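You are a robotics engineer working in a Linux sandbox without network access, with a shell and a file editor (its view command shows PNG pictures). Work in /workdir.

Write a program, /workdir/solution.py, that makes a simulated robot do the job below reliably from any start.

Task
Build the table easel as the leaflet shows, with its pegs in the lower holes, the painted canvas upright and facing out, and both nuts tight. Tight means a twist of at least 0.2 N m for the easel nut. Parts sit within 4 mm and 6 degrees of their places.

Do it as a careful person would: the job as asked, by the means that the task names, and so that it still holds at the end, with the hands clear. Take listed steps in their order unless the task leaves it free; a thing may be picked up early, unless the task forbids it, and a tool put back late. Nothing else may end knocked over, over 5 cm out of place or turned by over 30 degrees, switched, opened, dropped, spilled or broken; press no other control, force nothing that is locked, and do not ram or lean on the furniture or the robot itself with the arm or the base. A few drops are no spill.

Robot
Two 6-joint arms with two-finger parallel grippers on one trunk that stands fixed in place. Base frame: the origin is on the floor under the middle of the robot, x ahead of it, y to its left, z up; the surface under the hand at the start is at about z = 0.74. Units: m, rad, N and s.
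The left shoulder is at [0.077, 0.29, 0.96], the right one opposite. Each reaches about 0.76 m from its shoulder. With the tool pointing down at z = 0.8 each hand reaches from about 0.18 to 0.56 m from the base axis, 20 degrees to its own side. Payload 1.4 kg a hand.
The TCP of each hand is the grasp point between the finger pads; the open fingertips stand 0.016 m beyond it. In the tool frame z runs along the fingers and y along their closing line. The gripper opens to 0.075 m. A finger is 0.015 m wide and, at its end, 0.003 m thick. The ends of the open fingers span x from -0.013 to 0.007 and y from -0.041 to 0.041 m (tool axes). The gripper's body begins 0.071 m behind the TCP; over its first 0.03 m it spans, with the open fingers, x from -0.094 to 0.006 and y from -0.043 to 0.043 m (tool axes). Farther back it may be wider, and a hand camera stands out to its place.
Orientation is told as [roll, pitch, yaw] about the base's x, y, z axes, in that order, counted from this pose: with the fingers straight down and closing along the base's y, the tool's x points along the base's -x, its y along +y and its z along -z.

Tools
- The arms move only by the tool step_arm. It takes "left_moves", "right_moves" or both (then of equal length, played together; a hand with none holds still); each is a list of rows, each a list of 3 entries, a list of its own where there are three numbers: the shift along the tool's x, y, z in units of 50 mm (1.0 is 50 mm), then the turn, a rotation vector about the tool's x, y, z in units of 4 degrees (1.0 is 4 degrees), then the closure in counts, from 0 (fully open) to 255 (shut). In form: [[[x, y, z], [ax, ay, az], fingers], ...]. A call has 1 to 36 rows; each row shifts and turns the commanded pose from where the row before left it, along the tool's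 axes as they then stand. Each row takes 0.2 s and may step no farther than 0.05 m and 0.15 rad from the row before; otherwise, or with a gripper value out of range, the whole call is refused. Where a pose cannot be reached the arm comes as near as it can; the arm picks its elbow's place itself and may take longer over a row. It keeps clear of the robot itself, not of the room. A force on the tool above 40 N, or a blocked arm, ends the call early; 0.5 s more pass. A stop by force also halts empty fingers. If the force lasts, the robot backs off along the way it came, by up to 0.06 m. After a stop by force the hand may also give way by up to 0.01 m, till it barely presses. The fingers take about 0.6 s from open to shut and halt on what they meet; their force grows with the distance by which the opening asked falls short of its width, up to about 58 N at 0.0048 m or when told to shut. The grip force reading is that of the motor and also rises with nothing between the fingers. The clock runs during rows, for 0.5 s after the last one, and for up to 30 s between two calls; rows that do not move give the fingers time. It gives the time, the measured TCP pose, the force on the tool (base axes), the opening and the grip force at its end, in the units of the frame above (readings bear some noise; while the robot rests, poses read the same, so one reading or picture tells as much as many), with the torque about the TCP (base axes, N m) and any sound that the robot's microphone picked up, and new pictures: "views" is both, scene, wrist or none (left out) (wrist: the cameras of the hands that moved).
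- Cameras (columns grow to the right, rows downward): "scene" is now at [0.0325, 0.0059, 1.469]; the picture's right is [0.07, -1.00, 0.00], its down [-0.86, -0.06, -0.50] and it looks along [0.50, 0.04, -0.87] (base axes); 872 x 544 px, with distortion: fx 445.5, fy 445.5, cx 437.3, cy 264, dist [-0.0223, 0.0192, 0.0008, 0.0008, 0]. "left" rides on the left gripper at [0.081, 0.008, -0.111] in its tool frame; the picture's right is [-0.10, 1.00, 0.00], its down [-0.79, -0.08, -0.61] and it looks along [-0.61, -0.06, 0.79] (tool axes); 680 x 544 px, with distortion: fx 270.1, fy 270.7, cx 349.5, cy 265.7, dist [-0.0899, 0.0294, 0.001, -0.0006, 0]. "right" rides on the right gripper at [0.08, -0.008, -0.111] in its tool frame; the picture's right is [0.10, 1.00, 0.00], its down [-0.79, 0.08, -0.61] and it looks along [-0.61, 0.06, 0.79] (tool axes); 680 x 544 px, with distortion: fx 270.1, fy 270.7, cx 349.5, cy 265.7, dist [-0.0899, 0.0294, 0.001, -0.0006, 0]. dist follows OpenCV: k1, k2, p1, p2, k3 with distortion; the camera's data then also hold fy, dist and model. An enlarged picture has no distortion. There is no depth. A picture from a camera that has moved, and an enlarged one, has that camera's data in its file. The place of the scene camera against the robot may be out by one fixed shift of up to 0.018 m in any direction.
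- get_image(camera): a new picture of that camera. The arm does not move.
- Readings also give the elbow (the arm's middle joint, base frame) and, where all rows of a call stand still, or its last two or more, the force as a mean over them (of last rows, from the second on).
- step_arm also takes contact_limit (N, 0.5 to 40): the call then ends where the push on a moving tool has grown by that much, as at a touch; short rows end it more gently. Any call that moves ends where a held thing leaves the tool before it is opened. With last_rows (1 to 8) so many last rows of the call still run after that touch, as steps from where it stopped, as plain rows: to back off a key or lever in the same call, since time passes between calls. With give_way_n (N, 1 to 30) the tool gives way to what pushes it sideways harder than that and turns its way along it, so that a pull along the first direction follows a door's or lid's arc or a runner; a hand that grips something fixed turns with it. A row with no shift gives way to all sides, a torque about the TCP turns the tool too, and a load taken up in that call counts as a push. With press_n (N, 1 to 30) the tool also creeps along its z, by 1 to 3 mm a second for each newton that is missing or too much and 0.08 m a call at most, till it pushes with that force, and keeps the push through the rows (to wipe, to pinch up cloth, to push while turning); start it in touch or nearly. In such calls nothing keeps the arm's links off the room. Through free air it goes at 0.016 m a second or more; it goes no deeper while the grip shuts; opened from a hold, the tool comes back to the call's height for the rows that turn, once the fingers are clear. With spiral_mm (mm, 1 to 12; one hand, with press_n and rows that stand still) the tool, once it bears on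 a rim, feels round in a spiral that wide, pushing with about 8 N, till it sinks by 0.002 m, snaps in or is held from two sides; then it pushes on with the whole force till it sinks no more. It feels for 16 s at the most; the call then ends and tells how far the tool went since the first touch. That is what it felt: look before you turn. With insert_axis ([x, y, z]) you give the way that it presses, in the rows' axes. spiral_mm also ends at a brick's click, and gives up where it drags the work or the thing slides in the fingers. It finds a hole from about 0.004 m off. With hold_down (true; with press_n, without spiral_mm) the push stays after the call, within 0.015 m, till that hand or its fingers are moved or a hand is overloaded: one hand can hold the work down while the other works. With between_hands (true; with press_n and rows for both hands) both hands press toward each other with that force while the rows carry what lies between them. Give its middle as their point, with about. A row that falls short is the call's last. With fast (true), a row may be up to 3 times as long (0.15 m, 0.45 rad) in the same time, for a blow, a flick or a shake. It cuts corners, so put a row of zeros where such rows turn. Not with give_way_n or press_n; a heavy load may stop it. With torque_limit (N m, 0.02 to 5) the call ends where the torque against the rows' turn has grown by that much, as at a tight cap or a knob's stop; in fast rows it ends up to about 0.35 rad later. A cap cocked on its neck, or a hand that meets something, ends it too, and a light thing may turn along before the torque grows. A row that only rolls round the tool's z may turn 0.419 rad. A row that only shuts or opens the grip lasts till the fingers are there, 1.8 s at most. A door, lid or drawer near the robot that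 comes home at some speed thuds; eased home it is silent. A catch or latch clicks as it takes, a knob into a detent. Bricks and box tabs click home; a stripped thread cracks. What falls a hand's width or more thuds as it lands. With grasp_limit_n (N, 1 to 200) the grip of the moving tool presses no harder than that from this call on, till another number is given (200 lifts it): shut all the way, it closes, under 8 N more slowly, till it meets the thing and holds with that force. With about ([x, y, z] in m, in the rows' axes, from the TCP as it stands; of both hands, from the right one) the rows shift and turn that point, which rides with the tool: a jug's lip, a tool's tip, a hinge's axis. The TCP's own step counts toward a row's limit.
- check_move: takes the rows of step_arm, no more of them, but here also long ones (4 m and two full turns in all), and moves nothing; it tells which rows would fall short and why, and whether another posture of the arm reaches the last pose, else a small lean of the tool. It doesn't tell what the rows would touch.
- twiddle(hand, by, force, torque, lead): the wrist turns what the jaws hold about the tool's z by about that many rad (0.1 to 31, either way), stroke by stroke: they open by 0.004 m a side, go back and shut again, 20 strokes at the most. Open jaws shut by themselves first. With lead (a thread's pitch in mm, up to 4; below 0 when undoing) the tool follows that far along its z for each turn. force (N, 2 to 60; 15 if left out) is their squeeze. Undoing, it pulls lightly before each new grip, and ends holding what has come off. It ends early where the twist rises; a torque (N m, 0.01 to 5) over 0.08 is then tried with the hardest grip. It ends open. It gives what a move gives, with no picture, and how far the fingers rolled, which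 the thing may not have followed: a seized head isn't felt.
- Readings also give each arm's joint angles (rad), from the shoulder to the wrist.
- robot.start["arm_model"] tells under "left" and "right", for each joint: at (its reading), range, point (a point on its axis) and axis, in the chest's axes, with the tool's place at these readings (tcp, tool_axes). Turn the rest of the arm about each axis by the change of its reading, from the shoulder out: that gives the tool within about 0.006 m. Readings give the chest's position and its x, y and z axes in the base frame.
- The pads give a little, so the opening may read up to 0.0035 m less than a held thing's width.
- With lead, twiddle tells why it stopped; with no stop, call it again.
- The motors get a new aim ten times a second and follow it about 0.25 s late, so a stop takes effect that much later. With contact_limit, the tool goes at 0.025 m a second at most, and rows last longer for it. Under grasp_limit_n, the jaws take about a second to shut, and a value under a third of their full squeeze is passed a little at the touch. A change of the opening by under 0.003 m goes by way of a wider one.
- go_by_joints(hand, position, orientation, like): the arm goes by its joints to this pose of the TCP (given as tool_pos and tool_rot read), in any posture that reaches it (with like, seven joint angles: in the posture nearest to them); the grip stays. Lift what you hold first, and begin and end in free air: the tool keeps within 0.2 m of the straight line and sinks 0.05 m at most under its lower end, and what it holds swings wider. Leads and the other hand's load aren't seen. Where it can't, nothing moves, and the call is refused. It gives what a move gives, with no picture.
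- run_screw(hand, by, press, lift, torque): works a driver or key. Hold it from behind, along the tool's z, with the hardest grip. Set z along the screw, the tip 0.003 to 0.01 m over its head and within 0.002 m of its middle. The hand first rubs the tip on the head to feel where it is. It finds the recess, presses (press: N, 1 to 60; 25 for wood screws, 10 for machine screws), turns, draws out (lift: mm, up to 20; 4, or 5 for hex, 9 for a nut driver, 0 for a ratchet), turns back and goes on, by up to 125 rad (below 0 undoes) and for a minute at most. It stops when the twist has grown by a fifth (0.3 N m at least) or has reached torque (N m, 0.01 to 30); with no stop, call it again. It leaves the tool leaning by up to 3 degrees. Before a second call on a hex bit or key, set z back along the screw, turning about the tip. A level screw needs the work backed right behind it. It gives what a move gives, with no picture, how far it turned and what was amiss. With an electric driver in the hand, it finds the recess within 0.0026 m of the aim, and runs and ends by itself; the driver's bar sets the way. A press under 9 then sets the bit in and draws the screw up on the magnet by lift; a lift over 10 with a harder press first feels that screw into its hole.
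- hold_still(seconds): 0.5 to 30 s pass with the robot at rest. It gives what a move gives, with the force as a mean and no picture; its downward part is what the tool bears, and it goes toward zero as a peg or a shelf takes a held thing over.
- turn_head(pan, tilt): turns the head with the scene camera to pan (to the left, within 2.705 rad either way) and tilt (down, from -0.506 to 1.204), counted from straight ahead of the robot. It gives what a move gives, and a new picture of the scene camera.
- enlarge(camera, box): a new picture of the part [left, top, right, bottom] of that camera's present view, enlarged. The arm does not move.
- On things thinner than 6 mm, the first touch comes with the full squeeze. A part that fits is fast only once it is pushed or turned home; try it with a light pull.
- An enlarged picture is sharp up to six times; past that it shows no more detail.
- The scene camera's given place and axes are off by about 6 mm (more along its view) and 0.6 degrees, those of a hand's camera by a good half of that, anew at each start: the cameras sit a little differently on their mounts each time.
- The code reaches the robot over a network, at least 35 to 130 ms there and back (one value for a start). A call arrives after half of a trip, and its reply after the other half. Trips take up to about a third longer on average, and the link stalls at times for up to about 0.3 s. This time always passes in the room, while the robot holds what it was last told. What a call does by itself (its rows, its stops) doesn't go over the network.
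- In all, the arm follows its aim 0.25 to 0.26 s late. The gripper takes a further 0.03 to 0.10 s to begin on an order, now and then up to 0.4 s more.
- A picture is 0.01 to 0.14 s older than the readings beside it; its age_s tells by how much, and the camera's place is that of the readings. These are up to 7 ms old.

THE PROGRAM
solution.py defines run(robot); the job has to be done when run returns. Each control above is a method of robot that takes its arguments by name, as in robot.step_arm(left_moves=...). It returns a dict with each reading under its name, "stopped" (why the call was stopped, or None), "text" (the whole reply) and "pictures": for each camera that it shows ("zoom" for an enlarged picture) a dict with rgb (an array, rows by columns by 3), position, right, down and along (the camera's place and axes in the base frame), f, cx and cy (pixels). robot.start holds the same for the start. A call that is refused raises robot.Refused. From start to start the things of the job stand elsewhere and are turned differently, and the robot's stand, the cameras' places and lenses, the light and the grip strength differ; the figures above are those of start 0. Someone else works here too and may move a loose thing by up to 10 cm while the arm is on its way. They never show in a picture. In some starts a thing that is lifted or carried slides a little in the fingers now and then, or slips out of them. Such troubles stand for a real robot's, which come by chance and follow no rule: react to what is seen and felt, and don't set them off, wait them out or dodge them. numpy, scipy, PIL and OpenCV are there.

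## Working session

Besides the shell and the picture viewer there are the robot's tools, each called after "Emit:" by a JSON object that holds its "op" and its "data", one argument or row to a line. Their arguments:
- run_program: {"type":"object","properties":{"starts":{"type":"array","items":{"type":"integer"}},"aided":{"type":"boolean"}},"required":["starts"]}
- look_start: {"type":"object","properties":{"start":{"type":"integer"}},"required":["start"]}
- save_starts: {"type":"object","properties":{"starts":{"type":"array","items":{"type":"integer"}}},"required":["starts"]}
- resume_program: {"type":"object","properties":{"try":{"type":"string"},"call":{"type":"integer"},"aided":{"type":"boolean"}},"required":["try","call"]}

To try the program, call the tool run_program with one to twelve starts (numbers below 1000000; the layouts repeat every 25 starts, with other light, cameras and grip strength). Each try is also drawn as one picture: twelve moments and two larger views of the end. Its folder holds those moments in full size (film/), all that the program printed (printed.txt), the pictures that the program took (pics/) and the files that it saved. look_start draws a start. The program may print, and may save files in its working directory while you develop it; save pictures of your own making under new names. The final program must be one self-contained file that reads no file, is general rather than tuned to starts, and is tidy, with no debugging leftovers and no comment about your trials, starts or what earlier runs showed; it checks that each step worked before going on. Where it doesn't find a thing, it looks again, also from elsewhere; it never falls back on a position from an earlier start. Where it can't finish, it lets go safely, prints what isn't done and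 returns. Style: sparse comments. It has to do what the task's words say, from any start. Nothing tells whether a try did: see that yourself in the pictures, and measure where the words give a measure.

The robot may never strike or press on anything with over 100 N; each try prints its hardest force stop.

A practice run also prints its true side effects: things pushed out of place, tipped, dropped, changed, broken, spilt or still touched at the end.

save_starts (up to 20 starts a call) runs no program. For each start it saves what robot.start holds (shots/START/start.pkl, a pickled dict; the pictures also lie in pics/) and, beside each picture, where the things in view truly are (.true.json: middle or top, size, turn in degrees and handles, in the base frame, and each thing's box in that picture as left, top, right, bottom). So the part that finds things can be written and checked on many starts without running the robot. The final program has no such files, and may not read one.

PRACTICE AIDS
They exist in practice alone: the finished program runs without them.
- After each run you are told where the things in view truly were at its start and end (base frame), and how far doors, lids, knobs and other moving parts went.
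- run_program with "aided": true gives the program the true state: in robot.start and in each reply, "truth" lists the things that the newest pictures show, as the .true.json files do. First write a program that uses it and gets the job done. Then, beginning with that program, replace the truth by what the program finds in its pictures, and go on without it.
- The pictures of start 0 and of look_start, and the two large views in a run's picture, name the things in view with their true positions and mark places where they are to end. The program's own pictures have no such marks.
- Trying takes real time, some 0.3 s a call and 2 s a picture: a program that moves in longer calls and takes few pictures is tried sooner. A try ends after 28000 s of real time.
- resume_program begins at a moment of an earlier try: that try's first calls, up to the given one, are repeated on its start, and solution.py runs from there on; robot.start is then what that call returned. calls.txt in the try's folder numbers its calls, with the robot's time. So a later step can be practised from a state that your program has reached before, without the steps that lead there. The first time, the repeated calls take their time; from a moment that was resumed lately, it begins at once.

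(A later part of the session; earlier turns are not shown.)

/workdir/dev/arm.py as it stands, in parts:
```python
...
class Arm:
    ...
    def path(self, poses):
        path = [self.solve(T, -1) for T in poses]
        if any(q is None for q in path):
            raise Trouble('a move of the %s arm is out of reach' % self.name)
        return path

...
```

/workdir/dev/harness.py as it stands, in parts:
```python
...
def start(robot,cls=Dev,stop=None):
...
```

```bash
cd /workdir; cat > solution.py <<'E'
import sys;sys.path.insert(0,'/workdir/dev')
from harness import *
def run(robot): start(robot)
E
cd dev; cat plan.py
```

```text
import copy
import heapq
import itertools
from bench import *

PADDING = np.r_[np.tile((0.016 - FINGER[:, 2]) * 0.035, 2), np.full(len(PALM), 0.004)]
NEVER = math.inf
PLATE = (SAME, Shape([(-300, 170, -431, 431, 788, 860)]))


class Grasp:
    """A tool pose T in a part's frame that has the point (mm) between the pads, depth mm along the fingers."""

    def __init__(self, point, close, down, tilt, width, cost=0., depth=16., spare=14.):
        R = np.array([np.cross(close, down), close, down]).T @ ry(math.radians(tilt))
        self.T = pose(R, np.array(point) / 1000 - R @ (-0.003, 0, depth / 1000))
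        self.width, self.open, self.cost = width / 1000, (width + spare * (width > 0)) / 1000, cost + (tilt / 60) ** 2
        self.final, self.skew = self, 0.

    def askew(self, pivot, turn, wider):
        """This grasp turned about a point (mm): a pinch that lines the part up with the pads once it is free."""
        other = copy.copy(self)
        other.skew = math.radians(np.linalg.norm(turn))
        other.T = mm(*pivot) @ pose(rot(np.radians(turn))) @ inv(mm(*pivot)) @ self.T
        other.open, other.cost = self.open + wider / 1000, self.cost + 3 * other.skew
        return other


def from_above(spots, close, width, low, tilts=(0, 15, 30, 40, 50, 60)):
    return [Grasp((x, y, low + 7 * abs(math.sin(math.radians(a)))), c * close, -EZ, a, width, cost)
            for x, y, cost in spots for c in (1, -1) for a in sorted({s * a for a in tilts for s in (1, -1)})]


def both_sides(spots, y=0.):
    return list(dict.fromkeys((s * x, y, cost) for x, cost in spots for s in (1, -1)))


GRASPS = {
    'rail': from_above(both_sides([(0, 0), (28, 0.2), (88, 0.8)]), EY, 30, 4),
    'foot': from_above([(0, 30, 0), (0, -30, 0.8), (0, -52, 1.2), (0, 96, 0.6)], EX, 32, 4),
    'ledge': from_above(both_sides([(0, 0), (30, 0.2), (55, 0.4), (68, 0.5), (79, 0.6), (89, 0.8)], -9), EY, 46, 2.5, (0, 15, 30, 40, 46, 53, 60)),
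    'head': from_above(both_sides([(0, 0), (25, 0.2), (50, 0.5), (74, 0.9)], -8), EY, 44, 4.5),
    'nut': [g for a in np.arange(0, 3.1, np.pi / 12) for g in from_above([(0, 0, 0)], rz(a) @ EY, 25.7, 3.5, (0, 12, 24, 36, 46, 53))],
    'upright': [Grasp((0, 0, z), c * EX, d * EY, a, 18, abs(z - 95) / 100, 7) for z in (75, 95, 120, 145) for c in (1, -1) for d in (1, -1)
                for a in range(-40, 41, 10)],
    'peg': from_above([(0, -10, 0), (0, -13, 0.2)], EX, 13, -3.2, (0, 15, 25, 35, 42, 50)),
    'canvas': [Grasp((x, 0, 114), c * EY, -EZ, a, 14, abs(x) / 100, 8, 10) for x in (-84, -30, -15, 0, 15, 30, 84) for c in (1, -1)
               for a in range(-70, 71, 10)],
}
PRESSES = [g for a in np.arange(0, 3.1, np.pi / 6)
           for g in from_above([(0, 60.8, 0), (0, 40, 0.1), (0, 24, 0.3), (0, 92, 0.7), (0, -45, 0.5)], rz(a) @ EY, 0, 18, (0, 15, 30, 45))]
PINCHES = {g: [g.askew((0, 0, 117), b * EX, 8 + b * 0.35) for b in (8, 16, 24, 32, 38, 44, 50)] for g in GRASPS['canvas']}


class Room:
    """What an arm has to keep clear of: solids and, if given, the other arm's balls."""

    def __init__(self, arm, solids, other=None):
        self.arm, self.solids, self.other = arm, list(solids), other

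    def gap(self, q, opening, load=None, limit=0.04):
        """The least distance of the arm, and of the balls that it carries, from the room and from itself."""
        arm, own = self.arm, hand_balls(opening)
        own[:, 3] += PADDING
        own = own if load is None else np.vstack([own, load])
        hand = moved(arm.pose(q), own)
        links = moved(arm.base.T, link_balls(arm.side, q)) + (0, 0, 0, 0.006)
        balls = np.vstack([hand, links])
        least = ball_gap(hand, links[:12], clearance(balls, self.solids, limit))
        if hand[:, 0].min() < 0.26:
            least = clearance(np.vstack([moved(fk(arm.side, q - arm.zero.q), own), links[10:]]), [PLATE], least, 0)
        return least if self.other is None else ball_gap(balls, self.other, least + 0.008) - 0.008

    def cost(self, T, opening, load=None, least=0.0012):
        """How awkward a tool pose is."""
        q = self.arm.solve(T, 0.035)
        if q is None:
            return NEVER
        gap = self.gap(q, opening, load, 0.004)
        if gap < least:
            return NEVER
        margin = min((q - LOW).min(), (HIGH - q).min(), (q[2] + 1.33) * 0.4)
        return 0.04 / margin + max(0, 0.003 - gap) * 300

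    def way_out(self, T, opening, load=None, far=0.045, ways=None):
        """A pose that the tool can back off to in a straight line, or None."""
        for way in ways or (unit(EZ - T[:3, 2]), EZ, -T[:3, 2], unit(0.4 * EZ - T[:3, 2] * (1, 1, 0))):
            if all(self.cost(shift(*way * far * k) @ T, opening, load, least) < NEVER for k, least in ((1, 0.0035), (0.6, 0.001), (0.3, 0.001))):
                return shift(*way * far) @ T
        return None

    def route(self, start, goal, opening, load=None):
        """Joint angles that lead from start to goal with room to spare, or None."""
        ends = [(q, self.gap(q, opening, load)) for q in (start, goal)]

        def spare(q):
            need = min([0.028] + [g - max(0.001, 0.3 * g) + 0.12 * np.abs(q - end) @ LEVER for end, g in ends])
            return self.gap(q, opening, load, 0.07) - need

        def free(a, b):
            length, at = np.abs(b - a) @ LEVER, 0.
            while at < length:
                room = spare(a + (b - a) * at / length)
                if room < 0:
                    return False
                at += max(room, 0.004) + 0.004
            return True

        if free(start, goal):
            return [start, goal]
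        rng = np.random.default_rng(0)
        trees = [[(start, None)], [(goal, None)]]
        low, high = np.maximum(LOW + 0.1, (-1.7, -0.9, -1.2, -2.6, -9, -9)), np.minimum(HIGH - 0.1, (1.7, 1.2, 9, 9, 9, 9))
        for k in range(500):
            grown, other = trees[k % 2], trees[1 - k % 2]
            aim = grown[rng.integers(len(grown))][0] + rng.normal(0, 0.25, 6) + (0, -0.25, 0, 0, 0, 0) if k % 6 < 4 else rng.uniform(low, high)
            aim = np.clip(aim, np.minimum(low, grown[0][0]), np.maximum(high, grown[0][0]))
            near = min(grown, key=lambda n: np.abs(n[0] - aim) @ LEVER)
            aim = near[0] + (aim - near[0]) * min(1, 0.3 / (np.abs(aim - near[0]) @ LEVER + 1e-9))
            if spare(aim) < 0 or not free(near[0], aim):
                continue
            grown.append((aim, near))
            meet = min(other, key=lambda n: np.abs(n[0] - aim) @ LEVER)
            if free(aim, meet[0]):
                halves = [[], []]
                for half, node in ((halves[k % 2], grown[-1]), (halves[1 - k % 2], meet)):
                    while node:
                        half.append(node[0])
                        node = node[1]
                return self.shortened(halves[0][::-1] + halves[1], free)
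        return None

    @staticmethod
    def shortened(path, free):
        for _ in range(3):
            dense = [q for a, b in zip(path, path[1:]) for q in (a, (2 * a + b) / 3, (a + 2 * b) / 3)] + path[-1:]
            path, k = dense[:1], 0
            while k < len(dense) - 1:
                k = next((j for j in range(len(dense) - 1, k + 1, -1) if free(dense[k], dense[j])), k + 1)
                path.append(dense[k])
            path = path[::-1]
        return path[::-1]


def carried(kind, T):
    """The balls of a part that the tool holds at T in the part's frame."""
    return moved(inv(T), SKIN[kind])


FEET = [mm(x, -60.8) for x in (60, -60)]
FLOOR = SOCKET @ mm(z=4.6)
MIDDLE = mm(0, -60.8) @ FLOOR
HALF_TURN = pose(rz(np.pi))


class Slot:
    """A part's place T in the easel's frame, the slots that it goes on, and the shifts (mm, own axes) by which it comes there.

    The part meets them at its point key, mouth mm before it is home."""

    def __init__(self, kind, T, shifts, on=(), key=(0, 0, 0), mouth=0., span=0.1, turns=(SAME,)):
        self.kind, self.T, self.shifts, self.on, self.turns, self.part = kind, T, [mm(*s) for s in shifts], on, turns, None
        self.key, self.mouth, self.span = mm(*key) @ pose(rx(np.pi / 2 * (kind == 'peg'))), mouth / 1000, span

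    def cost(self, room, easel, T, opening):
        """How awkward it is to put the part in with the tool at T in its frame."""
        W = easel @ self.T
        if any(room.arm.solve(W @ s @ T, 0.035) is None for s in self.shifts + [SAME]):
            return NEVER
        room = Room(room.arm, room.solids + [(W, SHAPES[self.kind])], room.other)
        cost = room.cost(W @ T, opening)
        if cost == NEVER or room.way_out(W @ T, opening, far=0.03) is None:
            return NEVER
        room.solids.pop()
        return max([cost] + [room.cost(W @ s @ T, opening - 0.008) for s in self.shifts])

    def best_turn(self, room, easel, T, opening):
        return min(self.turns, key=lambda turn: self.cost(room, easel, turn @ T, opening))


class Thread(Slot):
    """A nut's place, which the tool has to be able to turn around."""

    def arc(self, room, W, T, opening):
        """The angles about the axis of W, from high to low, between which the tool can turn at T in that frame."""
        step = math.radians(10)
        fine = [all(room.cost(W @ mm(z=z) @ pose(rz(k * step)) @ T, opening, least=0.002) < NEVER for z in (12, 0)) for k in range(36)]
        run, best = 0, (0, 0)
        for k, ok in enumerate(fine + fine):
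            run = (run + 1) * ok
            best = max(best, (min(run, 21), k))
        return best[1] * step, (best[1] - max(0, best[0] - 1)) * step

    def cost(self, room, easel, T, opening):
        high, low = self.arc(room, easel @ self.T, T, opening)
        return 4 / (high - low) if high - low > 0.8 else NEVER

    def best_turn(self, room, easel, T, opening):
        return pose(rz(self.arc(room, easel @ self.T, T, opening)[0] - 0.1))


def easel_slots(side=1):
    """The steps of the leaflet; of two like parts, the one on that side of the easel comes first."""
    either, rolls = (SAME, HALF_TURN), [pose(ry(a)) for a in np.radians(np.arange(-75, 46, 15))]
    rail = Slot('rail', SAME, [(0, 0, 30)], turns=either)
    feet = [Slot('foot', T, [(0, 0, 36), (0, 0, 18)], [rail], (0, 60.8, 9), 9, 0.11) for T in FEET[::side]]
    uprights = [Slot('upright', f.T @ FLOOR, [(0, 0, 48), (0, 0, 25)], [f], (0, 0, 0), 27.7, 0.1, either) for f in feet]
    pegs = [Slot('peg', u.T @ mm(0, -6, 62), [(0, -32, 0), (0, -14, 0)], [u], (0, 12, 0), 13, 0.07, rolls) for u in uprights]
    ledge = Slot('ledge', MIDDLE @ mm(z=68.5), [(0, 0, z) for z in (178, 150, 120, 90, 60, 30)], uprights, (0, 0, 0), 143.8, 0.17)
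    canvas = Slot('canvas', MIDDLE @ mm(0, -13, 82.5), [(0, -16, 24), (0, -6, 12)], [ledge], (0, 0, 0), 8, 0.2)
    head = Slot('head', MIDDLE @ mm(z=212.3), [(0, 0, 40), (0, 0, 18)], uprights, (0, 0, 0), 20.7, 0.16)
    nuts = [Thread('nut', u.T @ mm(z=226.4), [(0, 0, 26)], [u], (0, 0, 0), 6.6, 0.07) for u in uprights]
    return [rail, *feet, *uprights, *pegs, ledge, canvas, head, *nuts]


SITE = Shape([(-118, 118, -143, 68, 0, 60)])
RESTING = {'head': mm(z=2.6) @ pose(rx(-0.2)), 'peg': mm(z=6.5), 'upright': mm(z=6) @ LYING}


DRAGS = {'rail': [(88, 0, 18), (-88, 0, 18)], 'foot': [(0, -53, 18), (0, 100, 18)], 'ledge': [(87, -7, 13.8), (-87, -7, 13.8)],
         'head': [(74, -8, 13.8), (-74, -8, 13.8)], 'nut': [(0, 0, 14)]}


def fingertip(arm, at, slant):
    """The pose in which shut fingers, slanted away from the shoulder, touch a point from above."""
    swing, pitch, roll = slant
    R = rz(math.atan2(at[1] - 0.3 * arm.side, at[0] - 0.06) + swing) @ ry(-pitch) @ rz(roll) @ DOWN
    tips = moved(pose(R), hand_balls(0)[:2 * len(FINGER)])
    tips = tips[:, :3] - np.outer(tips[:, 3], EZ)
    return pose(R, at - tips[tips[:, 2].argmin()])


def trailed(W, shape, spot, step):
    """A part's pose after a spot on it has been drawn a short way, its far end trailing."""
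    at = apply(W, spot)
    bar = (at - apply(W, shape.centre))[:2] * 2.3
    turn = (bar[0] * step[1] - bar[1] * step[0]) / (bar @ bar) if bar @ bar > 0.002 else 0
    return shift(*at + step) @ pose(rz(turn)) @ shift(*-at) @ W


def cover(T, points):
    """The chart's cells under the outline of some points."""
    hull = cv2.convexHull(((apply(T, points)[:, :2] - Chart.LOW) / Chart.CELL)[:, ::-1].astype(np.int32))
    return cv2.fillConvexPoly(np.zeros(Chart.SIZE, np.uint8), hull, 1) > 0


def depth(mask):
    return cv2.distanceTransform(mask.astype(np.uint8), cv2.DIST_L2, 3) * Chart.CELL


class Planner(Bench):
    """Chooses the easel's site, grasps, and places to put things down."""

    def __init__(self, robot):
        super().__init__(robot)
        self.slots, self.site, self.failures = easel_slots(), None, collections.Counter()

    @property
    def easel(self):
        return self.slots[0].part.world if self.slots[0].part else self.site

    def solids(self, but=()):
        return [t.solid for t in self.things if t not in but] + self.fixtures

    def room(self, arm, but=()):
        return Room(arm, self.solids(list(but) + [arm.held]), self.other(arm).balls())

    def loose(self, kind=None):
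        built = [s.part for s in self.slots] + self.boards
        return [t for t in self.things if t not in built and kind in (None, t.kind)]

    def built_before(self, slot, easel):
        solids = [(easel @ s.T, SHAPES[s.kind]) for s in self.slots[:self.slots.index(slot)]]
        return solids + [t.solid for t in self.boards + self.loose('canvas') * (slot.kind != 'canvas')] + self.fixtures

    def endings(self, slot, easel, beside=()):
        """The cost of putting a slot's part in, for each arm and grasp that can."""
        found = {}
        for arm in self.arms:
            room = Room(arm, self.built_before(slot, easel) + [t.solid for t in beside])
            costs = {}
            for grasp in GRASPS[slot.kind]:
                key = round(grasp.T[2, 0], 3) if slot.kind == 'nut' else grasp
                if key not in costs:
                    costs[key] = min(slot.cost(room, easel, turn @ grasp.T, grasp.open - 0.004) for turn in slot.turns)
                if costs[key] < NEVER:
                    found[arm, grasp] = costs[key] + grasp.cost
        return found

    def holds(self, kind, W, pairs, but=(), enough=999):
        """The cost of taking a part from W, or of putting it there, for those of the arms and grasps that can."""
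        found, around = {}, self.solids(but)
        for arm, final in pairs:
            for grasp in [final] + PINCHES.get(final, []):
                T = W @ grasp.T
                if T[2, 2] > -0.2 or arm.solve(T, 0.035) is None:
                    continue
                room = Room(arm, around + [(W, SHAPES[kind])])
                cost = room.cost(T, grasp.open)
                if cost < NEVER and room.way_out(T, grasp.open) is not None and self.lift(Room(arm, around), kind, W, grasp) is not None:
                    found[arm, grasp] = cost + grasp.cost - final.cost + self.failures[arm, final]
            if len(found) >= enough:
                break
        return found

    @staticmethod
    def lift(room, kind, W, grasp):
        """Where the tool can go with a part that it has gripped at W, or None."""
        T = W @ grasp.T
        if kind == 'canvas':
            return next((up for up in [shift(z=0.042) @ T] if room.cost(up, grasp.width) < NEVER), None)
        for way in (EZ, unit(2 * EZ - T[:3, 2] * (1, 1, 0)), unit(EZ - 2 * T[:3, 2] * (1, 1, 0))):
            if all(room.cost(shift(*way * far) @ T, grasp.width, carried(kind, grasp.T), least) < NEVER
                   for far, least in ((0.035, 0.003), (0.018, -0.002))):
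                return shift(*way * 0.035) @ T
        return None

    def levels(self):
        """The heights of the table and of the boards, each with the distance of the chart's cells from its rim."""
        on_boards = [cover(b.world, b.shape.points) for b in self.boards]
        X = self.table.place(np.indices(Chart.SIZE).transpose(1, 2, 0))
        table = self.clear & ~on_boards[0] & ~on_boards[1] & (X[..., 0] > self.edge + 0.012)
        return [(TABLE, depth(table))] + [(TABLE + 0.006, depth(on)) for on in on_boards]

    def choose_site(self):
        """A place on the bare table where one arm has the easel's back and the other its front within easy reach."""
        inside, best = self.levels()[0][1], (NEVER, None)
        soles = np.vstack([apply(T, SKIN['foot'][::4, :3]) for T in FEET] + [SKIN['rail'][::4, :3] * 0.9])
        for side, turn, x, y in itertools.product((1, -1), range(10, 36, 5), np.arange(0.41, 0.56, 0.01), np.arange(-0.04, 0.18, 0.01)):
            site = pose(rz(math.radians(90 - side * (90 - turn))), (x, side * y, TABLE))
            room = inside[self.table.cells(apply(site, soles))].min()
            cost = ((x - 0.435) / 0.04) ** 2 + ((y - 0.11) / 0.06) ** 2 + ((turn - 18 - 70 * y) / 12) ** 2 + 1.5 * (side < 0)
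            cost += 0.04 / (min(room, 0.035) + 1e-4) + 100 * (room < 0.012)
            if cost < best[0]:
                best = min(best, (cost + 0.5 * len(self.blockers(site)), site), key=lambda b: b[0])
        return best[1]

    def places(self, part):
        """Poses at which a part would lie flat and free, outside the site."""
        shape, chart = part.shape, self.table
        taken = cover(self.easel, SITE.points)
        for thing in self.things:
            for hull in thing.shape.hulls[thing in self.boards:] if thing is not part else ():
                taken |= cover(thing.world, hull)
        rest = RESTING.get(part.kind, SAME)
        rest = shift(*-apply(rest, shape.centre) * (1, 1, 0)) @ rest
        outline = apply(rest, SKIN[part.kind][::3, :3])
        grid = np.stack(np.meshgrid(np.arange(0.24, 0.63, 0.015), np.arange(-0.58, 0.5, 0.015), [0]), -1).reshape(-1, 3)
        apart, found = depth(~taken), []
        for z, inside in self.levels():
            spots = grid[np.minimum(inside, apart)[chart.cells(grid)] > 0.016]
            for yaw in np.radians(np.arange(0, 1 if part.kind == 'nut' else 360, 15)) if len(spots) else ():
                at = chart.cells(spots[:, None] + outline @ rz(yaw).T)
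                room = np.minimum(inside[at].min(1) + 0.004, apart[at].min(1))
                found += [(r, pose(rz(yaw), p + z * EZ) @ rest) for p, r in zip(spots, room) if r > 0.01]
        return found

    def stopover(self, part, starts, endings):
        """The best place to put a part down, with the arm and grasp that take it there, or None."""
        places, rng = self.places(part), np.random.default_rng(1)
        firsts = sorted(starts, key=lambda k: starts[k] + k[1].cost)
        seconds = sorted(endings, key=endings.get)
        best, count = (NEVER, None), 0
        for k in np.argsort([rng.random() - 15 * min(room, 0.03) for room, _ in places])[:700]:
            room, W = places[k]
            if not any(arm.solve(W @ grasp.T) is not None for arm, grasp in firsts[:40]):
                continue
            onward = self.holds(part.kind, W, seconds[:40], [part], 3)
            there = self.holds(part.kind, W, firsts[:40], [part], 3) if onward else {}
            for pair, cost in there.items():
                cost += starts[pair] + pair[1].cost + min(c + endings[k] for k, c in onward.items()) + 1.5 / len(onward) + 0.008 / room
                cost += np.linalg.norm(W[:3, 3] - part.world[:3, 3])
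                best = min(best, (cost, (*pair, W)), key=lambda b: b[0])
            count += bool(there)
            if count >= 12:
                break
        return best[1]

    def drag_way(self, part):
        """An arm, and the tool poses and part poses along which a fingertip draws a part to where it can be gripped; or None."""
        around, skin = self.solids([part]), SKIN[part.kind] + (0, 0, 0.003, 0)
        least = min(0.002, clearance(moved(part.world, skin), around) - 0.001)
        inside = depth(self.clear | (depth(~cover(part.world, part.shape.points)) < 0.012))
        slants = np.radians(list(itertools.product((0, 15, -15, 30, -30, 45, -45), (30, 42, 52, 60, 66), (0, 50, -50, 90, -90))))
        steps = 0.02 * np.array([rz(a) @ EX for a in np.arange(12) * np.pi / 6])
        queue, done, order = [], set(), itertools.count()

        def cost(arm, W, spot, slant):
            return Room(arm, around + [(W, part.shape)]).cost(fingertip(arm, apply(W, spot) + 0.006 * EZ, slant), 0)

        for arm, spot in itertools.product(self.arms, np.array(DRAGS.get(part.kind, [])) / 1000):
            costs = np.array([cost(arm, part.world, spot, s) + 0.3 * s[1] for s in slants])
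            for k in np.argsort(costs)[:5]:
                start = fingertip(arm, apply(part.world, spot) + 0.006 * EZ, slants[k])
                if costs[k] < NEVER and Room(arm, self.solids()).way_out(start, 0) is not None:
                    heapq.heappush(queue, (0.02 * costs[k], next(order), 0.02 * costs[k], arm, spot, k, [part.world]))
        while queue and len(done) < 900:
            _, _, far, arm, spot, k, way = heapq.heappop(queue)
            W, at = way[-1], apply(way[-1], spot)
            cell = (arm, *spot, *np.round(at[:2] / 0.018), round(yaw_of(W) / 0.2))
            if cell in done or cost(arm, W, spot, slants[k]) == NEVER:
                continue
            done.add(cell)
            turned = [shift(*at) @ pose(rz(a)) @ shift(*-at) @ W for a in (0, 0.12, -0.12)]
            if len(way) > 1 and all(len(self.holds(part.kind, T, self.pairs(part.kind), [part], 2)) > 1 for T in turned):
                return arm, [fingertip(arm, apply(T, spot), slants[k]) for T in way], way
            for step in steps:
                T = trailed(trailed(W, part.shape, spot, step / 2), part.shape, spot, step / 2)
                balls = moved(T, skin)
                room = clearance(balls, around, 0.012)
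                if room > least and inside[self.table.cells(balls)].min() > 0.004:
                    more = far + 0.032 - room + (0.4 * np.linalg.norm(apply(way[-2], spot) - at + step) if len(way) > 1 else 0)
                    more += 8 * max(0, (apply(W, part.shape.centre) - at) @ step)
                    ahead = math.hypot(*(at + step - (0.4, 0.1 * arm.side, 0))[:2])
                    heapq.heappush(queue, (more + 0.8 * ahead, next(order), more, arm, spot, k, way + [T]))
        return None

    def pairs(self, kind):
        return [(arm, grasp) for arm in self.arms for grasp in GRASPS[kind]]

    def blockers(self, easel):
        return [t for t in self.loose() if t.kind != 'rail' and clearance(moved(t.world, SKIN[t.kind]) + (0, 0, 0.01, 0), [(easel, SITE)]) < 0]
```

```bash
cd /workdir/dev; cat arm.py bench.py
```

```text
from belief import *
from body import *
from vision import camera_pose

STIFFNESS = np.array([80, 80, 80, 10, 10, 10.])
FRICTION = np.array([4.0, 11.5, 8.5, 5.5, 5.5, 6.5]) / 1000
BACKLASH = np.array([2.4, 0.6, 0.2, 0.5, 1.2, 1.5]) / 1000
DROOP = np.array([0, 0.4, 0.5, 2, 1.3, 1.5]) / 1000
GIVE = np.array([0, 0.7, 0.6, 5, 7, 1]) / 1000
PLAY = np.diag((np.array([0.9, 0.7, 0.7, 1.0, 1.1, 1.5]) / 1000) ** 2)
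LINK_MASS = np.triu(np.tile([1.47, 0.98, 0.47, 0.4, 0.75], (6, 1)), -1)
MASS = {'rail': 0.06, 'foot': 0.07, 'upright': 0.03, 'peg': 0.025, 'ledge': 0.075, 'canvas': 0.1, 'head': 0.06, 'nut': 0.04}
LEVER = np.array([0.55, 0.55, 0.45, 0.3, 0.24, 0.16])
WIDEST = 0.075


def closure(opening):
    return round(255 * (1 - min(opening, WIDEST) / WIDEST))


class Trouble(Exception):
    pass


class Refusal(Trouble):
    pass


class JointError(Frame):
    """What the joints' true angles have beyond their readings."""

    def __init__(self, arm, parent):
        super().__init__(np.eye(4), parent)
        self.arm, self.q = arm, np.zeros(6)

    def twists(self):
        _, P, A = chain(self.arm.side, self.arm.q)
        return adjoint(self.arm.base.T) @ np.vstack([np.cross(P, A).T, A.T])

    def bump(self, d):
        self.q = self.q + d
        self.arm.refresh()


class Arm:
    """Moves by true joint angles q; the commands make up for the readings' errors, friction and load."""

    def __init__(self, bench, name, start):
        self.bench, self.name, self.side = bench, name, SIDE[name]
        belief, shoulder = bench.belief, shift(0.06, 0.3 * self.side, 0.92)
        self.base = belief.add(Frame(shoulder @ pose(ry(-0.013)) @ inv(shoulder)), 0)
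        belief.loosen(self.base, spread((13, 6, 3), (0.25, 0.35, 0.1)), shoulder)
        self.zero = belief.add(JointError(self, self.base), np.diag(np.array([0.012, 0.008, 0.008, 0.05, 0.04, 0.05]) ** 2))
        self.tool = belief.add(JointError(self, self.zero), PLAY)
        mount = inv(read_pose(start, name)) @ camera_pose(start['pictures'][name])
        self.camera = belief.add(Frame(mount, self.tool), spread((2.5, 2.5, 3.5), 0.25))
        self.held, self.width, self.fingers, self.command = None, 0., 0, None
        self.slack, self.lag = np.zeros(6), {1: FRICTION.copy(), -1: -FRICTION}
        self.read = read_joints(start, name)
        self.take(start)

    def take(self, reply):
        T, q = read_pose(reply, self.name), read_joints(reply, self.name)
        here = fk(self.side, q)
        weight = np.repeat([4., 0.8], 3)
        J = jacobian(self.side, q) * weight[:, None]
        miss = np.r_[T[:3, 3] - here[:3, 3], rotvec(T[:3, :3] @ here[:3, :3].T)] * weight
        q = q + np.linalg.solve(J.T @ J + np.eye(6), J.T @ miss)
        keep = np.full(6, math.exp(-np.abs(q - self.read).max() / 0.06))
        self.bench.belief.fade(self.tool, keep, PLAY)
        self.tool.q = self.tool.q * keep
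        self.slack = np.clip(self.slack - (q - self.read), -BACKLASH, BACKLASH)
        self.read, self.opening = q, reply[self.name + '_gripper_width']
        self.force, self.angles = np.array(reply[self.name + '_wrist_force']), list(reply[self.name + '_joint angles'])
        self.refresh()

    def lagging(self):
        return np.zeros(6) if self.command is None else self.command - self.read + self.load(self.read) / STIFFNESS

    def bearing(self):
        """The joint torques with which the arm pushes on something."""
        lag = self.lagging()
        return STIFFNESS * (lag - np.clip(lag, -1.3 * FRICTION, 1.3 * FRICTION))

    def refresh(self):
        self.q = self.read + self.error(self.read + self.zero.q, self.bearing()) + self.slack
        self.tool.T = fk(self.side, self.q)

    def error(self, q, bearing=0.):
        T, P, A = chain(self.side, q)
        centres = np.array([(P[1] + P[2]) / 2, (P[2] + P[3]) / 2, P[3], P[4], apply(T, (-0.04, 0, -0.1))])
        moment = LINK_MASS @ centres - LINK_MASS.sum(1)[:, None] * P
        torque = 9.81 * (A[:, 1] * moment[:, 0] - A[:, 0] * moment[:, 1]) + self.load(q) - bearing
        return self.zero.q + self.tool.q + GIVE * torque + DROOP * np.tanh(torque / 0.05)

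    def torques(self, q, force, point):
        """The joint torques of a force at a point of the tool frame."""
        T, P, A = chain(self.side, q)
        return np.cross(A, apply(T, point) - P) @ force

    def load(self, q):
        if not self.held:
            return np.zeros(6)
        return self.torques(q, -9.81 * MASS[self.held.kind] * EZ, apply(self.held.T, self.held.shape.centre))

    @property
    def T(self):
        return self.tool.world

    def pose(self, q):
        return self.base.T @ fk(self.side, q)

    def solve(self, T, margin=0.03):
        q = ik(self.side, inv(self.base.T) @ T, margin)
        if q is not None and margin >= 0 and ((q - self.zero.q < LOW + margin) | (q - self.zero.q > HIGH - margin)).any():
            return None
        return q

    def balls(self, q=None, opening=None):
        q = self.q if q is None else q
        hand = hand_balls(self.opening if opening is None else opening)
        return np.vstack([moved(self.pose(q), hand), moved(self.base.T, link_balls(self.side, q))])

    def send(self, commands, fingers=None, **options):
        """Plays joint commands as rows, and gives the last reply."""
        self.fingers = self.fingers if fingers is None else fingers
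        poses = [fk(self.side, self.command)]
        for q in commands:
            T = fk(self.side, q)
            n = int(max(np.divide(gap(poses[-1], T), (0.048, 0.145)))) + 1
            poses += [fk(self.side, self.command + (q - self.command) * k / n) for k in range(1, n + 1)]
            self.command = q
        rows = [row_between(A, B, self.fingers) for A, B in zip(poses, poses[1:])]
        for k in range(0, len(rows), 36):
            try:
                reply = self.bench.call('step_arm', **{self.name + '_moves': rows[k:k + 36]}, **options)
            except Refusal:
                self.command = None
                raise
            if 'out of reach' in reply['text']:
                reply['stopped'] = reply['stopped'] or 'out of reach'
            if reply['stopped']:
                for arm in self.bench.arms:
                    arm.command = None
                break
        return reply

    def anchor(self, again=False):
        """Makes the command known again: where the arm stands if it is lost, else where it ought to be."""
        if self.command is None or again:
            if self.command is None:
                self.command = np.clip(self.read, LOW + 0.01, HIGH - 0.01)
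            T = fk(self.side, self.command)
            try:
                self.bench.call('go_by_joints', hand=self.name, position=T[:3, 3].tolist(), orientation=euler_of(T), like=self.angles)
            except Refusal as refusal:
                self.bench.note('anchor refused', refusal)

    def aims(self, path):
        """The commands that lead through true joint angles, and the way that each joint last went."""
        commands, way, at = [], np.zeros(6), self.q
        for q in path:
            turn = np.where(np.abs(q - at) > 0.0015, np.sign(q - at), 0)
            way, at = np.where(turn != 0, turn, way), np.where(turn != 0, q, at)
            lag = np.select([way > 0, way < 0], [self.lag[1], self.lag[-1]], (self.lag[1] + self.lag[-1]) / 2)
            slack = np.where(way != 0, -way * BACKLASH, self.slack)
            commands.append(np.clip(q - self.error(q) - slack + lag - self.load(q) / STIFFNESS, LOW + 0.005, HIGH - 0.005))
        return commands, way

    def follow(self, path, free=True, fingers=None):
        self.anchor()
        before, start = self.read, self.q
        commands, way = self.aims(path)
        reply = self.send(commands + commands[-1:], fingers)
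        self.check(reply)
        if free:
            if len(path) > 12 or (np.abs(self.lagging() - way * FRICTION) > 0.005 + FRICTION * (1.4 - np.abs(way) * 0.7)).any():
                self.anchor(True)
            lag, stuck = self.lagging(), np.abs(self.read - before) < 0.3 * np.abs(path[-1] - start)
            for sign in (1, -1):
                gain = np.where((way == sign) & (np.abs(lag - sign * FRICTION) < 0.016), 0.3 + 0.4 * stuck, 0)
                self.lag[sign] = self.lag[sign] + gain * (lag - self.lag[sign])
            self.slack = np.where((way != 0) & (np.abs(self.read - before) > 0.02), -way * BACKLASH, self.slack)
            self.refresh()

    def holding(self):
        return self.opening > self.width - 0.006

    def check(self, reply):
        if self.held and not self.holding():
            raise Trouble('the %s slipped out of the fingers' % self.held.kind)
        if reply['stopped']:
            raise Trouble('the %s arm was stopped: %s' % (self.name, reply['stopped']))
        return reply

    def travel(self, route, fingers=None):
        path = []
        for a, b in zip(route, route[1:]):
            n = int(max(np.abs(b - a) @ LEVER / 0.045, np.abs(b - a).sum() / 0.16)) + 2
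            t = np.arange(1, n + 1) / n
            path += list(a + np.outer(0.6 * t + 0.2 - 0.2 * np.cos(np.pi * t), b - a))
        self.follow(path, True, fingers)

    def steps(self, goal, speed=0.06, start=None):
        """True joint angles along a straight line to the goal pose, one for each row."""
        start = self.T if start is None else start
        far, turn = gap(start, goal)
        n = int(max(far / (0.2 * speed), turn / 0.08)) + 1
        return self.path([blend(start, goal, k / n) for k in range(1, n + 1)])

    def path(self, poses):
        path = [self.solve(T, -1) for T in poses]
        if any(q is None for q in path):
            raise Trouble('a move of the %s arm is out of reach' % self.name)
        return path

    def line(self, goal, speed=0.06, free=True):
        self.follow(self.steps(goal, speed), free)

    def settle(self, goal, mm_within, deg_within=0.8, tries=5, at=None):
        """Corrects till the point at (a pose in the tool frame) is within the limits, along its own axes, of where the goal puts it."""
        at = np.eye(4) if at is None else at
        for _ in range(tries + 1):
            miss = offset(goal @ at, self.T @ at)
            if (np.abs(miss[:3]) * 1000 <= mm_within).all() and (np.degrees(np.abs(miss[3:])) <= deg_within).all() or _ == tries:
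                return miss
            self.line(goal)

    def push(self, poses, force, point, moment=np.zeros(3)):
        """Leads the tool through poses while a point of it (tool frame) pushes with a force and twists with a moment."""
        self.anchor()
        path = self.path(poses)
        more = [(self.torques(q, force, point) + chain(self.side, q)[2] @ moment) * (1 / STIFFNESS + GIVE) for q in path]
        return self.check(self.send(np.add(self.aims(path)[0], more)))

    def rest(self):
        """The command under which the arm bears on nothing."""
        return self.read + (self.lag[1] + self.lag[-1]) / 2 - self.load(self.q) / STIFFNESS

    def grip(self, opening, force=200):
        """Opens to a width, or shuts with a force if that is 0."""
        self.anchor()
        self.send([self.rest()] * 2, closure(opening), grasp_limit_n=force)
        for _ in range(4):
            before = self.opening
            self.anchor()
            self.send([self.command])
            if abs(self.opening - before) < 0.0004:
                break
import collections
from arm import *
from find import *

KIT = ['rail', 'foot', 'foot', 'upright', 'upright', 'peg', 'peg', 'ledge', 'canvas', 'head', 'nut', 'nut']
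TRUNK = (SAME, Shape([(-200, 70, -130, 130, 700, 1600)]))


class Bench:
    """The robot, its cameras and what is known of the things on the table."""

    def __init__(self, robot):
        self.robot, self.belief = robot, Belief()
        self.things, self.fixtures, self.boards, self.head = [], [TRUNK], [], None
        self.arms = [Arm(self, name, robot.start) for name in ('left', 'right')]
        self.lenses = {name: {k: v for k, v in p.items() if k != 'rgb'} | {'size': np.array(p['rgb'].shape[1::-1])}
                       for name, p in robot.start['pictures'].items()}

    def call(self, control, **arguments):
        try:
            reply = getattr(self.robot, control)(**arguments)
        except self.robot.Refused as refusal:
            raise Refusal(refusal)
        if 'left_tool_pos' in reply:
            for arm in self.arms:
                arm.take(reply)
        return reply

    def other(self, arm):
        return self.arms[arm is self.arms[0]]

    def add(self, kind, T, cov):
        self.things.append(self.belief.add(Frame(T, None, kind), cov))
        return self.things[-1]

    def shoot(self, arm=None, at=None, zoom=1.):
        """A view from an arm's camera or the head's, enlarged around a point if there is one."""
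        eye, name = (arm.camera, arm.name) if arm else (self.head, 'scene')
        if at is None:
            return View(self.call('get_image', camera=name)['pictures'][name], eye)
        x = apply(inv(eye.world), at)
        return View(self.enlarged(name, x[:2] / x[2], zoom), eye)

    def enlarged(self, name, slope, zoom):
        lens = self.lenses[name]
        r2, half = min(slope @ slope, 1.5), lens['size'] / zoom / 2
        u = slope * (1 + lens['dist'][0] * r2 + lens['dist'][1] * r2 * r2) * lens['f'] + (lens['cx'], lens['cy'])
        u = np.clip(u, half, lens['size'] - half)
        return self.call('enlarge', camera=name, box=[int(k) for k in np.r_[u - half, u + half]])['pictures']['zoom']

    def screens(self, but=()):
        return [t.solid for t in self.things if t not in but] + [(SAME, Balls(a.balls())) for a in self.arms]

    @staticmethod
    def blur(view, W, P, rough=False):
        """The error that a look at the points P leaves, however well the edges fit, for their frame W."""
        centre = P.mean(0)
        ray = centre - apply(inv(W), view.eye)
        floor = spread(0.08 + 0.3 * np.linalg.norm(ray), 0.12) + rough * spread(2, 0.4)
        extent = np.cov(P.T) + 1e-6 * np.eye(3)
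        floor[3:, 3:] += 0.00011 ** 2 * np.linalg.inv(np.trace(extent) * np.eye(3) - extent)
        floor[:3, :3] += np.outer(ray, ray) * (0.002 + 0.00012 / (0.001 + P.std(0).max())) ** 2
        return adjoint(shift(*centre)) @ floor @ adjoint(shift(*centre)).T

    def sight(self, view, group, least=0.72, rough=False):
        """Fits things that move together to a view and, if they are seen there, learns from it."""
        root = group[0]
        W = root.world
        cov = self.belief.doubt(root, view.frame) + self.blur(view, W, root.shape.P, rough)
        fit = search(view, W, cov, [(inv(W) @ t.world, t.shape) for t in group], self.screens(group))
        fit.good = fit.count >= 14 and fit.quality > least and fit.cost < 22
        if fit.good:
            self.belief.measure(root, view.frame, inv(view.T) @ fit.W, fit.seen, self.blur(view, W, fit.trace.P, rough))
        self.trace(view, group, fit)
        return fit

    def ground(self, thing):
        """Takes in that a thing rests on what is under it."""
        balls, under = moved(thing.world, SKIN[thing.kind]), [t.solid for t in self.things if t is not thing]
        lifts = np.arange(0.012, -0.012, -0.0005)
        k = next((k for k, dz in enumerate(lifts) if clearance(balls + (0, 0, dz, 0), under) < -0.0007), 0)
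        if k:
            M = adjoint(inv(thing.world) @ shift(*thing.middle))
            self.belief.insist(thing, None, shift(z=lifts[k - 1]) @ thing.world, M @ spread((300, 300, 1), 300) @ M.T)

    def trace(self, view, group, fit):
        pass

    def note(self, *words):
        pass

    def showing(self, view, things):
        seen = [view.project(apply(t.world, SKIN[t.kind][:, :3])) for t in things]
        return [t for t, (u, z) in zip(things, seen) if (view.inside(u) & (z > 0.02)).mean() > 0.2]

    def survey_view(self):
        zoom = 1300 / self.lenses['scene']['f']
        return View(stitch([self.enlarged('scene', np.array([u, v]), zoom) for v in (-0.17, 0.2) for u in (-0.6, 0, 0.6)]), self.head)

    def survey(self):
        """Finds the boards, what lies ready on them, the table's edge and the leaflet."""
        picture = self.call('turn_head', pan=0, tilt=0.95)['pictures']['scene']
        self.head = self.belief.add(Frame(camera_pose(picture)), spread(9, 0.5))
        view = self.survey_view()
        chart = Chart(view, TABLE + 0.006, self.screens(), [])
        X = chart.place(np.indices(Chart.SIZE).transpose(1, 2, 0))
        on_table = np.cumsum(cv2.blur(chart.bare.astype(np.float32), (301, 3)) > 0.3, 0) > 0
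        for kind, side in (('upright board', 1), ('canvas board', -1)):
            vote = (chart.board + 0.6 * chart.wood) * on_table
            spots = chart.oblongs(vote, SHAPES[kind].high[0] * 2, 0.3, np.radians(np.arange(-105, -74, 2.5)), 1, X[..., 1] * side > 0.05)
            board = self.add(kind, spots[0][1], spread((9, 9, 0.1), (0.02, 0.02, 2.5)))
            if not self.sight(view, [board], 0.55, True).good:
                raise Trouble('the %s is not to be seen' % kind)
            self.boards.append(board)
        lying = LYING @ pose(rz(np.pi)) @ mm(z=-116.5)
        ready = [('upright', 0, mm(0, y, 20) @ lying, spread((1.5, 0.3, 3), (0.2, 1, 0.5))) for y in (-125, -75)]
        ready += [('peg', 1, mm(x, -108.5, 12.5), spread((1, 2, 0.4), (1, 1, 2))) for x in (30, 85)]
        ready += [('canvas', 1, mm(0, 118, 6), spread((2, 1, 0.3), (1.5, 0.3, 0.7)))]
        for kind, k, T, cov in ready:
            thing = self.add(kind, SAME, 0)
            self.belief.put(thing, self.boards[k], T, cov)
            self.belief.attach(thing, None)
        self.discover(view, on_table)
        for thing in self.things[2:7]:
            self.sight(view, [thing])
        chart = Chart(view, TABLE, self.screens(), [b.solid for b in self.boards])
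        rows = cv2.blur((chart.bare & (chart.light > -0.3)).astype(np.float32), (1, 9))[:, 230:530] > 0.5
        self.edge = chart.place((np.percentile(rows.argmax(0), 35), 0))[0]
        clear = (chart.bare | ~chart.shown | (chart.red > 0.03) & (chart.red < 0.22) | (chart.yellow > 0.1) & (chart.red > 0))
        tape = (chart.red < -0.3) & (chart.yellow < -0.4) & (X[..., 1] < 0)
        self.clear = cv2.medianBlur(((clear | tape) & (X[..., 0] > self.edge)).astype(np.uint8), 15) > 0
        self.table = chart
        paper = chart.shown & (chart.yellow < -0.15) & (np.abs(chart.red + 0.1) < 0.12) & (chart.light > -0.1) & (X[..., 0] > 0.6)
        paper = X[cv2.erode((paper & (np.abs(X[..., 1]) < 0.35)).astype(np.uint8), np.ones((9, 9))) > 0] * 1000
        if len(paper):
            x = np.percentile(paper[:, 0], 0.1) - 12
            self.fixtures.append((SAME, Shape([(x, x + 200, paper[:, 1].min() - 15, paper[:, 1].max() + 15, 740, 1030)])))
        self.table.view, self.on_table = None, on_table

    def missing(self):
        return list((collections.Counter(KIT) - collections.Counter(t.kind for t in self.things)).elements())

    def forget(self, thing):
        if thing.kind == 'canvas':
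            self.belief.attach(thing, None)
            self.belief.loosen(thing, spread((8, 4, 1), (2, 1, 3)))
        elif thing in self.things:
            self.things.remove(thing)

    def discover(self, view, wanted=None):
        """Looks for the missing parts anywhere in a view."""
        chart = Chart(view, TABLE + 0.016, self.screens(self.boards), [b.solid for b in self.boards])
        found = []
        for kind, fit in find_parts(chart, self.missing(), self.screens(self.boards), [t.solid for t in self.things[2:]], wanted):
            M, ray = adjoint(shift(*SHAPES[kind].centre)), unit(fit.W[:3, 3] - view.eye) @ fit.W[:3, :3]
            cov = spread(2, (5, 2, 2) if kind in BARS else 8)
            cov[:3, :3] += np.outer(ray, ray) * 0.004 ** 2
            found.append(self.add(kind, fit.W, M @ cov @ M.T))
            self.sight(view, found[-1:])
        for thing in found:
            self.ground(thing)
        self.note('found', [(t.kind, t.middle) for t in found], 'missing', self.missing())
```

```bash
cd /workdir/runs; ls; for d in 026* 027* 028* 029* 030* 031*; do echo $d; grep -h "MARK\|RESUMED" $d/log.txt | cut -c1-100; done
```

```text
002_start1
003_start1
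004_start1
005_start1
005_start2
005_start3
005_start4
006_start1
007_start1
007_start2
007_start5
008_start1
008_start2
009_start1
010_start1
011_start0
011_start10
011_start11
011_start3
011_start4
011_start6
011_start7
011_start8
011_start9
012_start5
013_start5
014_start5
015_start5
016_start5
017_start5
018_start5
019_start0
020_start5
021_start5
022_start5
023_start5
024_start5
025_start5
026_start5
027_start5
028_start4
028_start5
029_start4
030_start4
031_start4
032_start4
033_start4
034_start4
marks.txt
026_start5
027_start5
322 567s RESUMED 021_start5 322
335 596s MARK over peg
377 639s MARK done peg
377 639s MARK failed
028_start4
9 5s MARK surveyed 19:59:47 cpu 12
33 80s MARK prepared 20:01:47 cpu 15
53 114s MARK aside 20:02:57 cpu 18
69 136s MARK holds rail 20:03:39 cpu 19
78 148s MARK done rail 20:04:07 cpu 20
91 169s MARK holds foot 20:04:44 cpu 22
99 197s MARK over foot 20:05:46 cpu 24
122 218s MARK done foot 20:06:39 cpu 26
136 251s MARK holds foot 20:07:38 cpu 27
140 262s MARK over foot 20:08:01 cpu 29
156 280s MARK done foot 20:08:43 cpu 30
171 313s MARK holds upright 20:09:36 cpu 31
175 326s MARK over upright 20:10:08 cpu 32
193 344s MARK done upright 20:10:51 cpu 33
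204 362s MARK holds upright 20:11:21 cpu 34
208 374s MARK over upright 20:11:47 cpu 36
230 397s MARK done upright 20:12:39 cpu 37
251 439s MARK aside 20:13:47 cpu 39
261 455s MARK holds peg 20:14:12 cpu 40
273 482s MARK over peg 20:15:07 cpu 41
309 523s MARK done peg 20:16:45 cpu 43
331 564s MARK aside 20:17:45 cpu 46
341 580s MARK holds peg 20:18:07 cpu 46
353 608s MARK over peg 20:18:54 cpu 48
379 631s MARK done peg 20:19:47 cpu 50
405 690s MARK aside 20:21:09 cpu 54
415 705s MARK holds ledge 20:21:31 cpu 55
423 730s MARK over ledge 20:22:15 cpu 58
444 771s MARK failed 20:23:57 cpu 60
028_start5
9 4s MARK surveyed 19:59:46 cpu 12
33 75s MARK prepared 20:01:40 cpu 15
54 110s MARK aside 20:02:54 cpu 18
90 173s MARK holds rail 20:04:46 cpu 23
99 187s MARK done rail 20:05:16 cpu 24
113 214s MARK holds foot 20:06:03 cpu 26
121 237s MARK over foot 20:06:57 cpu 28
231 372s MARK failed 20:12:02 cpu 30
029_start4
415 705s RESUMED /workdir/runs/028_start4 415
423 728s MARK over ledge 20:43:53 cpu 3
453 759s MARK done ledge 20:45:01 cpu 5
470 796s MARK holds canvas 20:45:53 cpu 8
477 816s MARK over canvas 20:46:25 cpu 11
491 829s MARK done canvas 20:46:48 cpu 12
528 898s MARK holds head 20:48:00 cpu 17
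536 929s MARK over head 20:48:54 cpu 20
547 938s MARK failed 20:49:20 cpu 21
030_start4
536 929s RESUMED /workdir/runs/029_start4 536
567 956s MARK done head 21:00:37 cpu 3
581 988s MARK holds nut 21:01:21 cpu 5
585 1005s MARK over nut 21:01:57 cpu 8
598 1018s MARK failed 21:02:28 cpu 8
031_start4
581 988s RESUMED /workdir/runs/030_start4 581
589 1017s MARK over nut 21:07:52 cpu 3
734 1266s MARK failed 21:18:27 cpu 9
```

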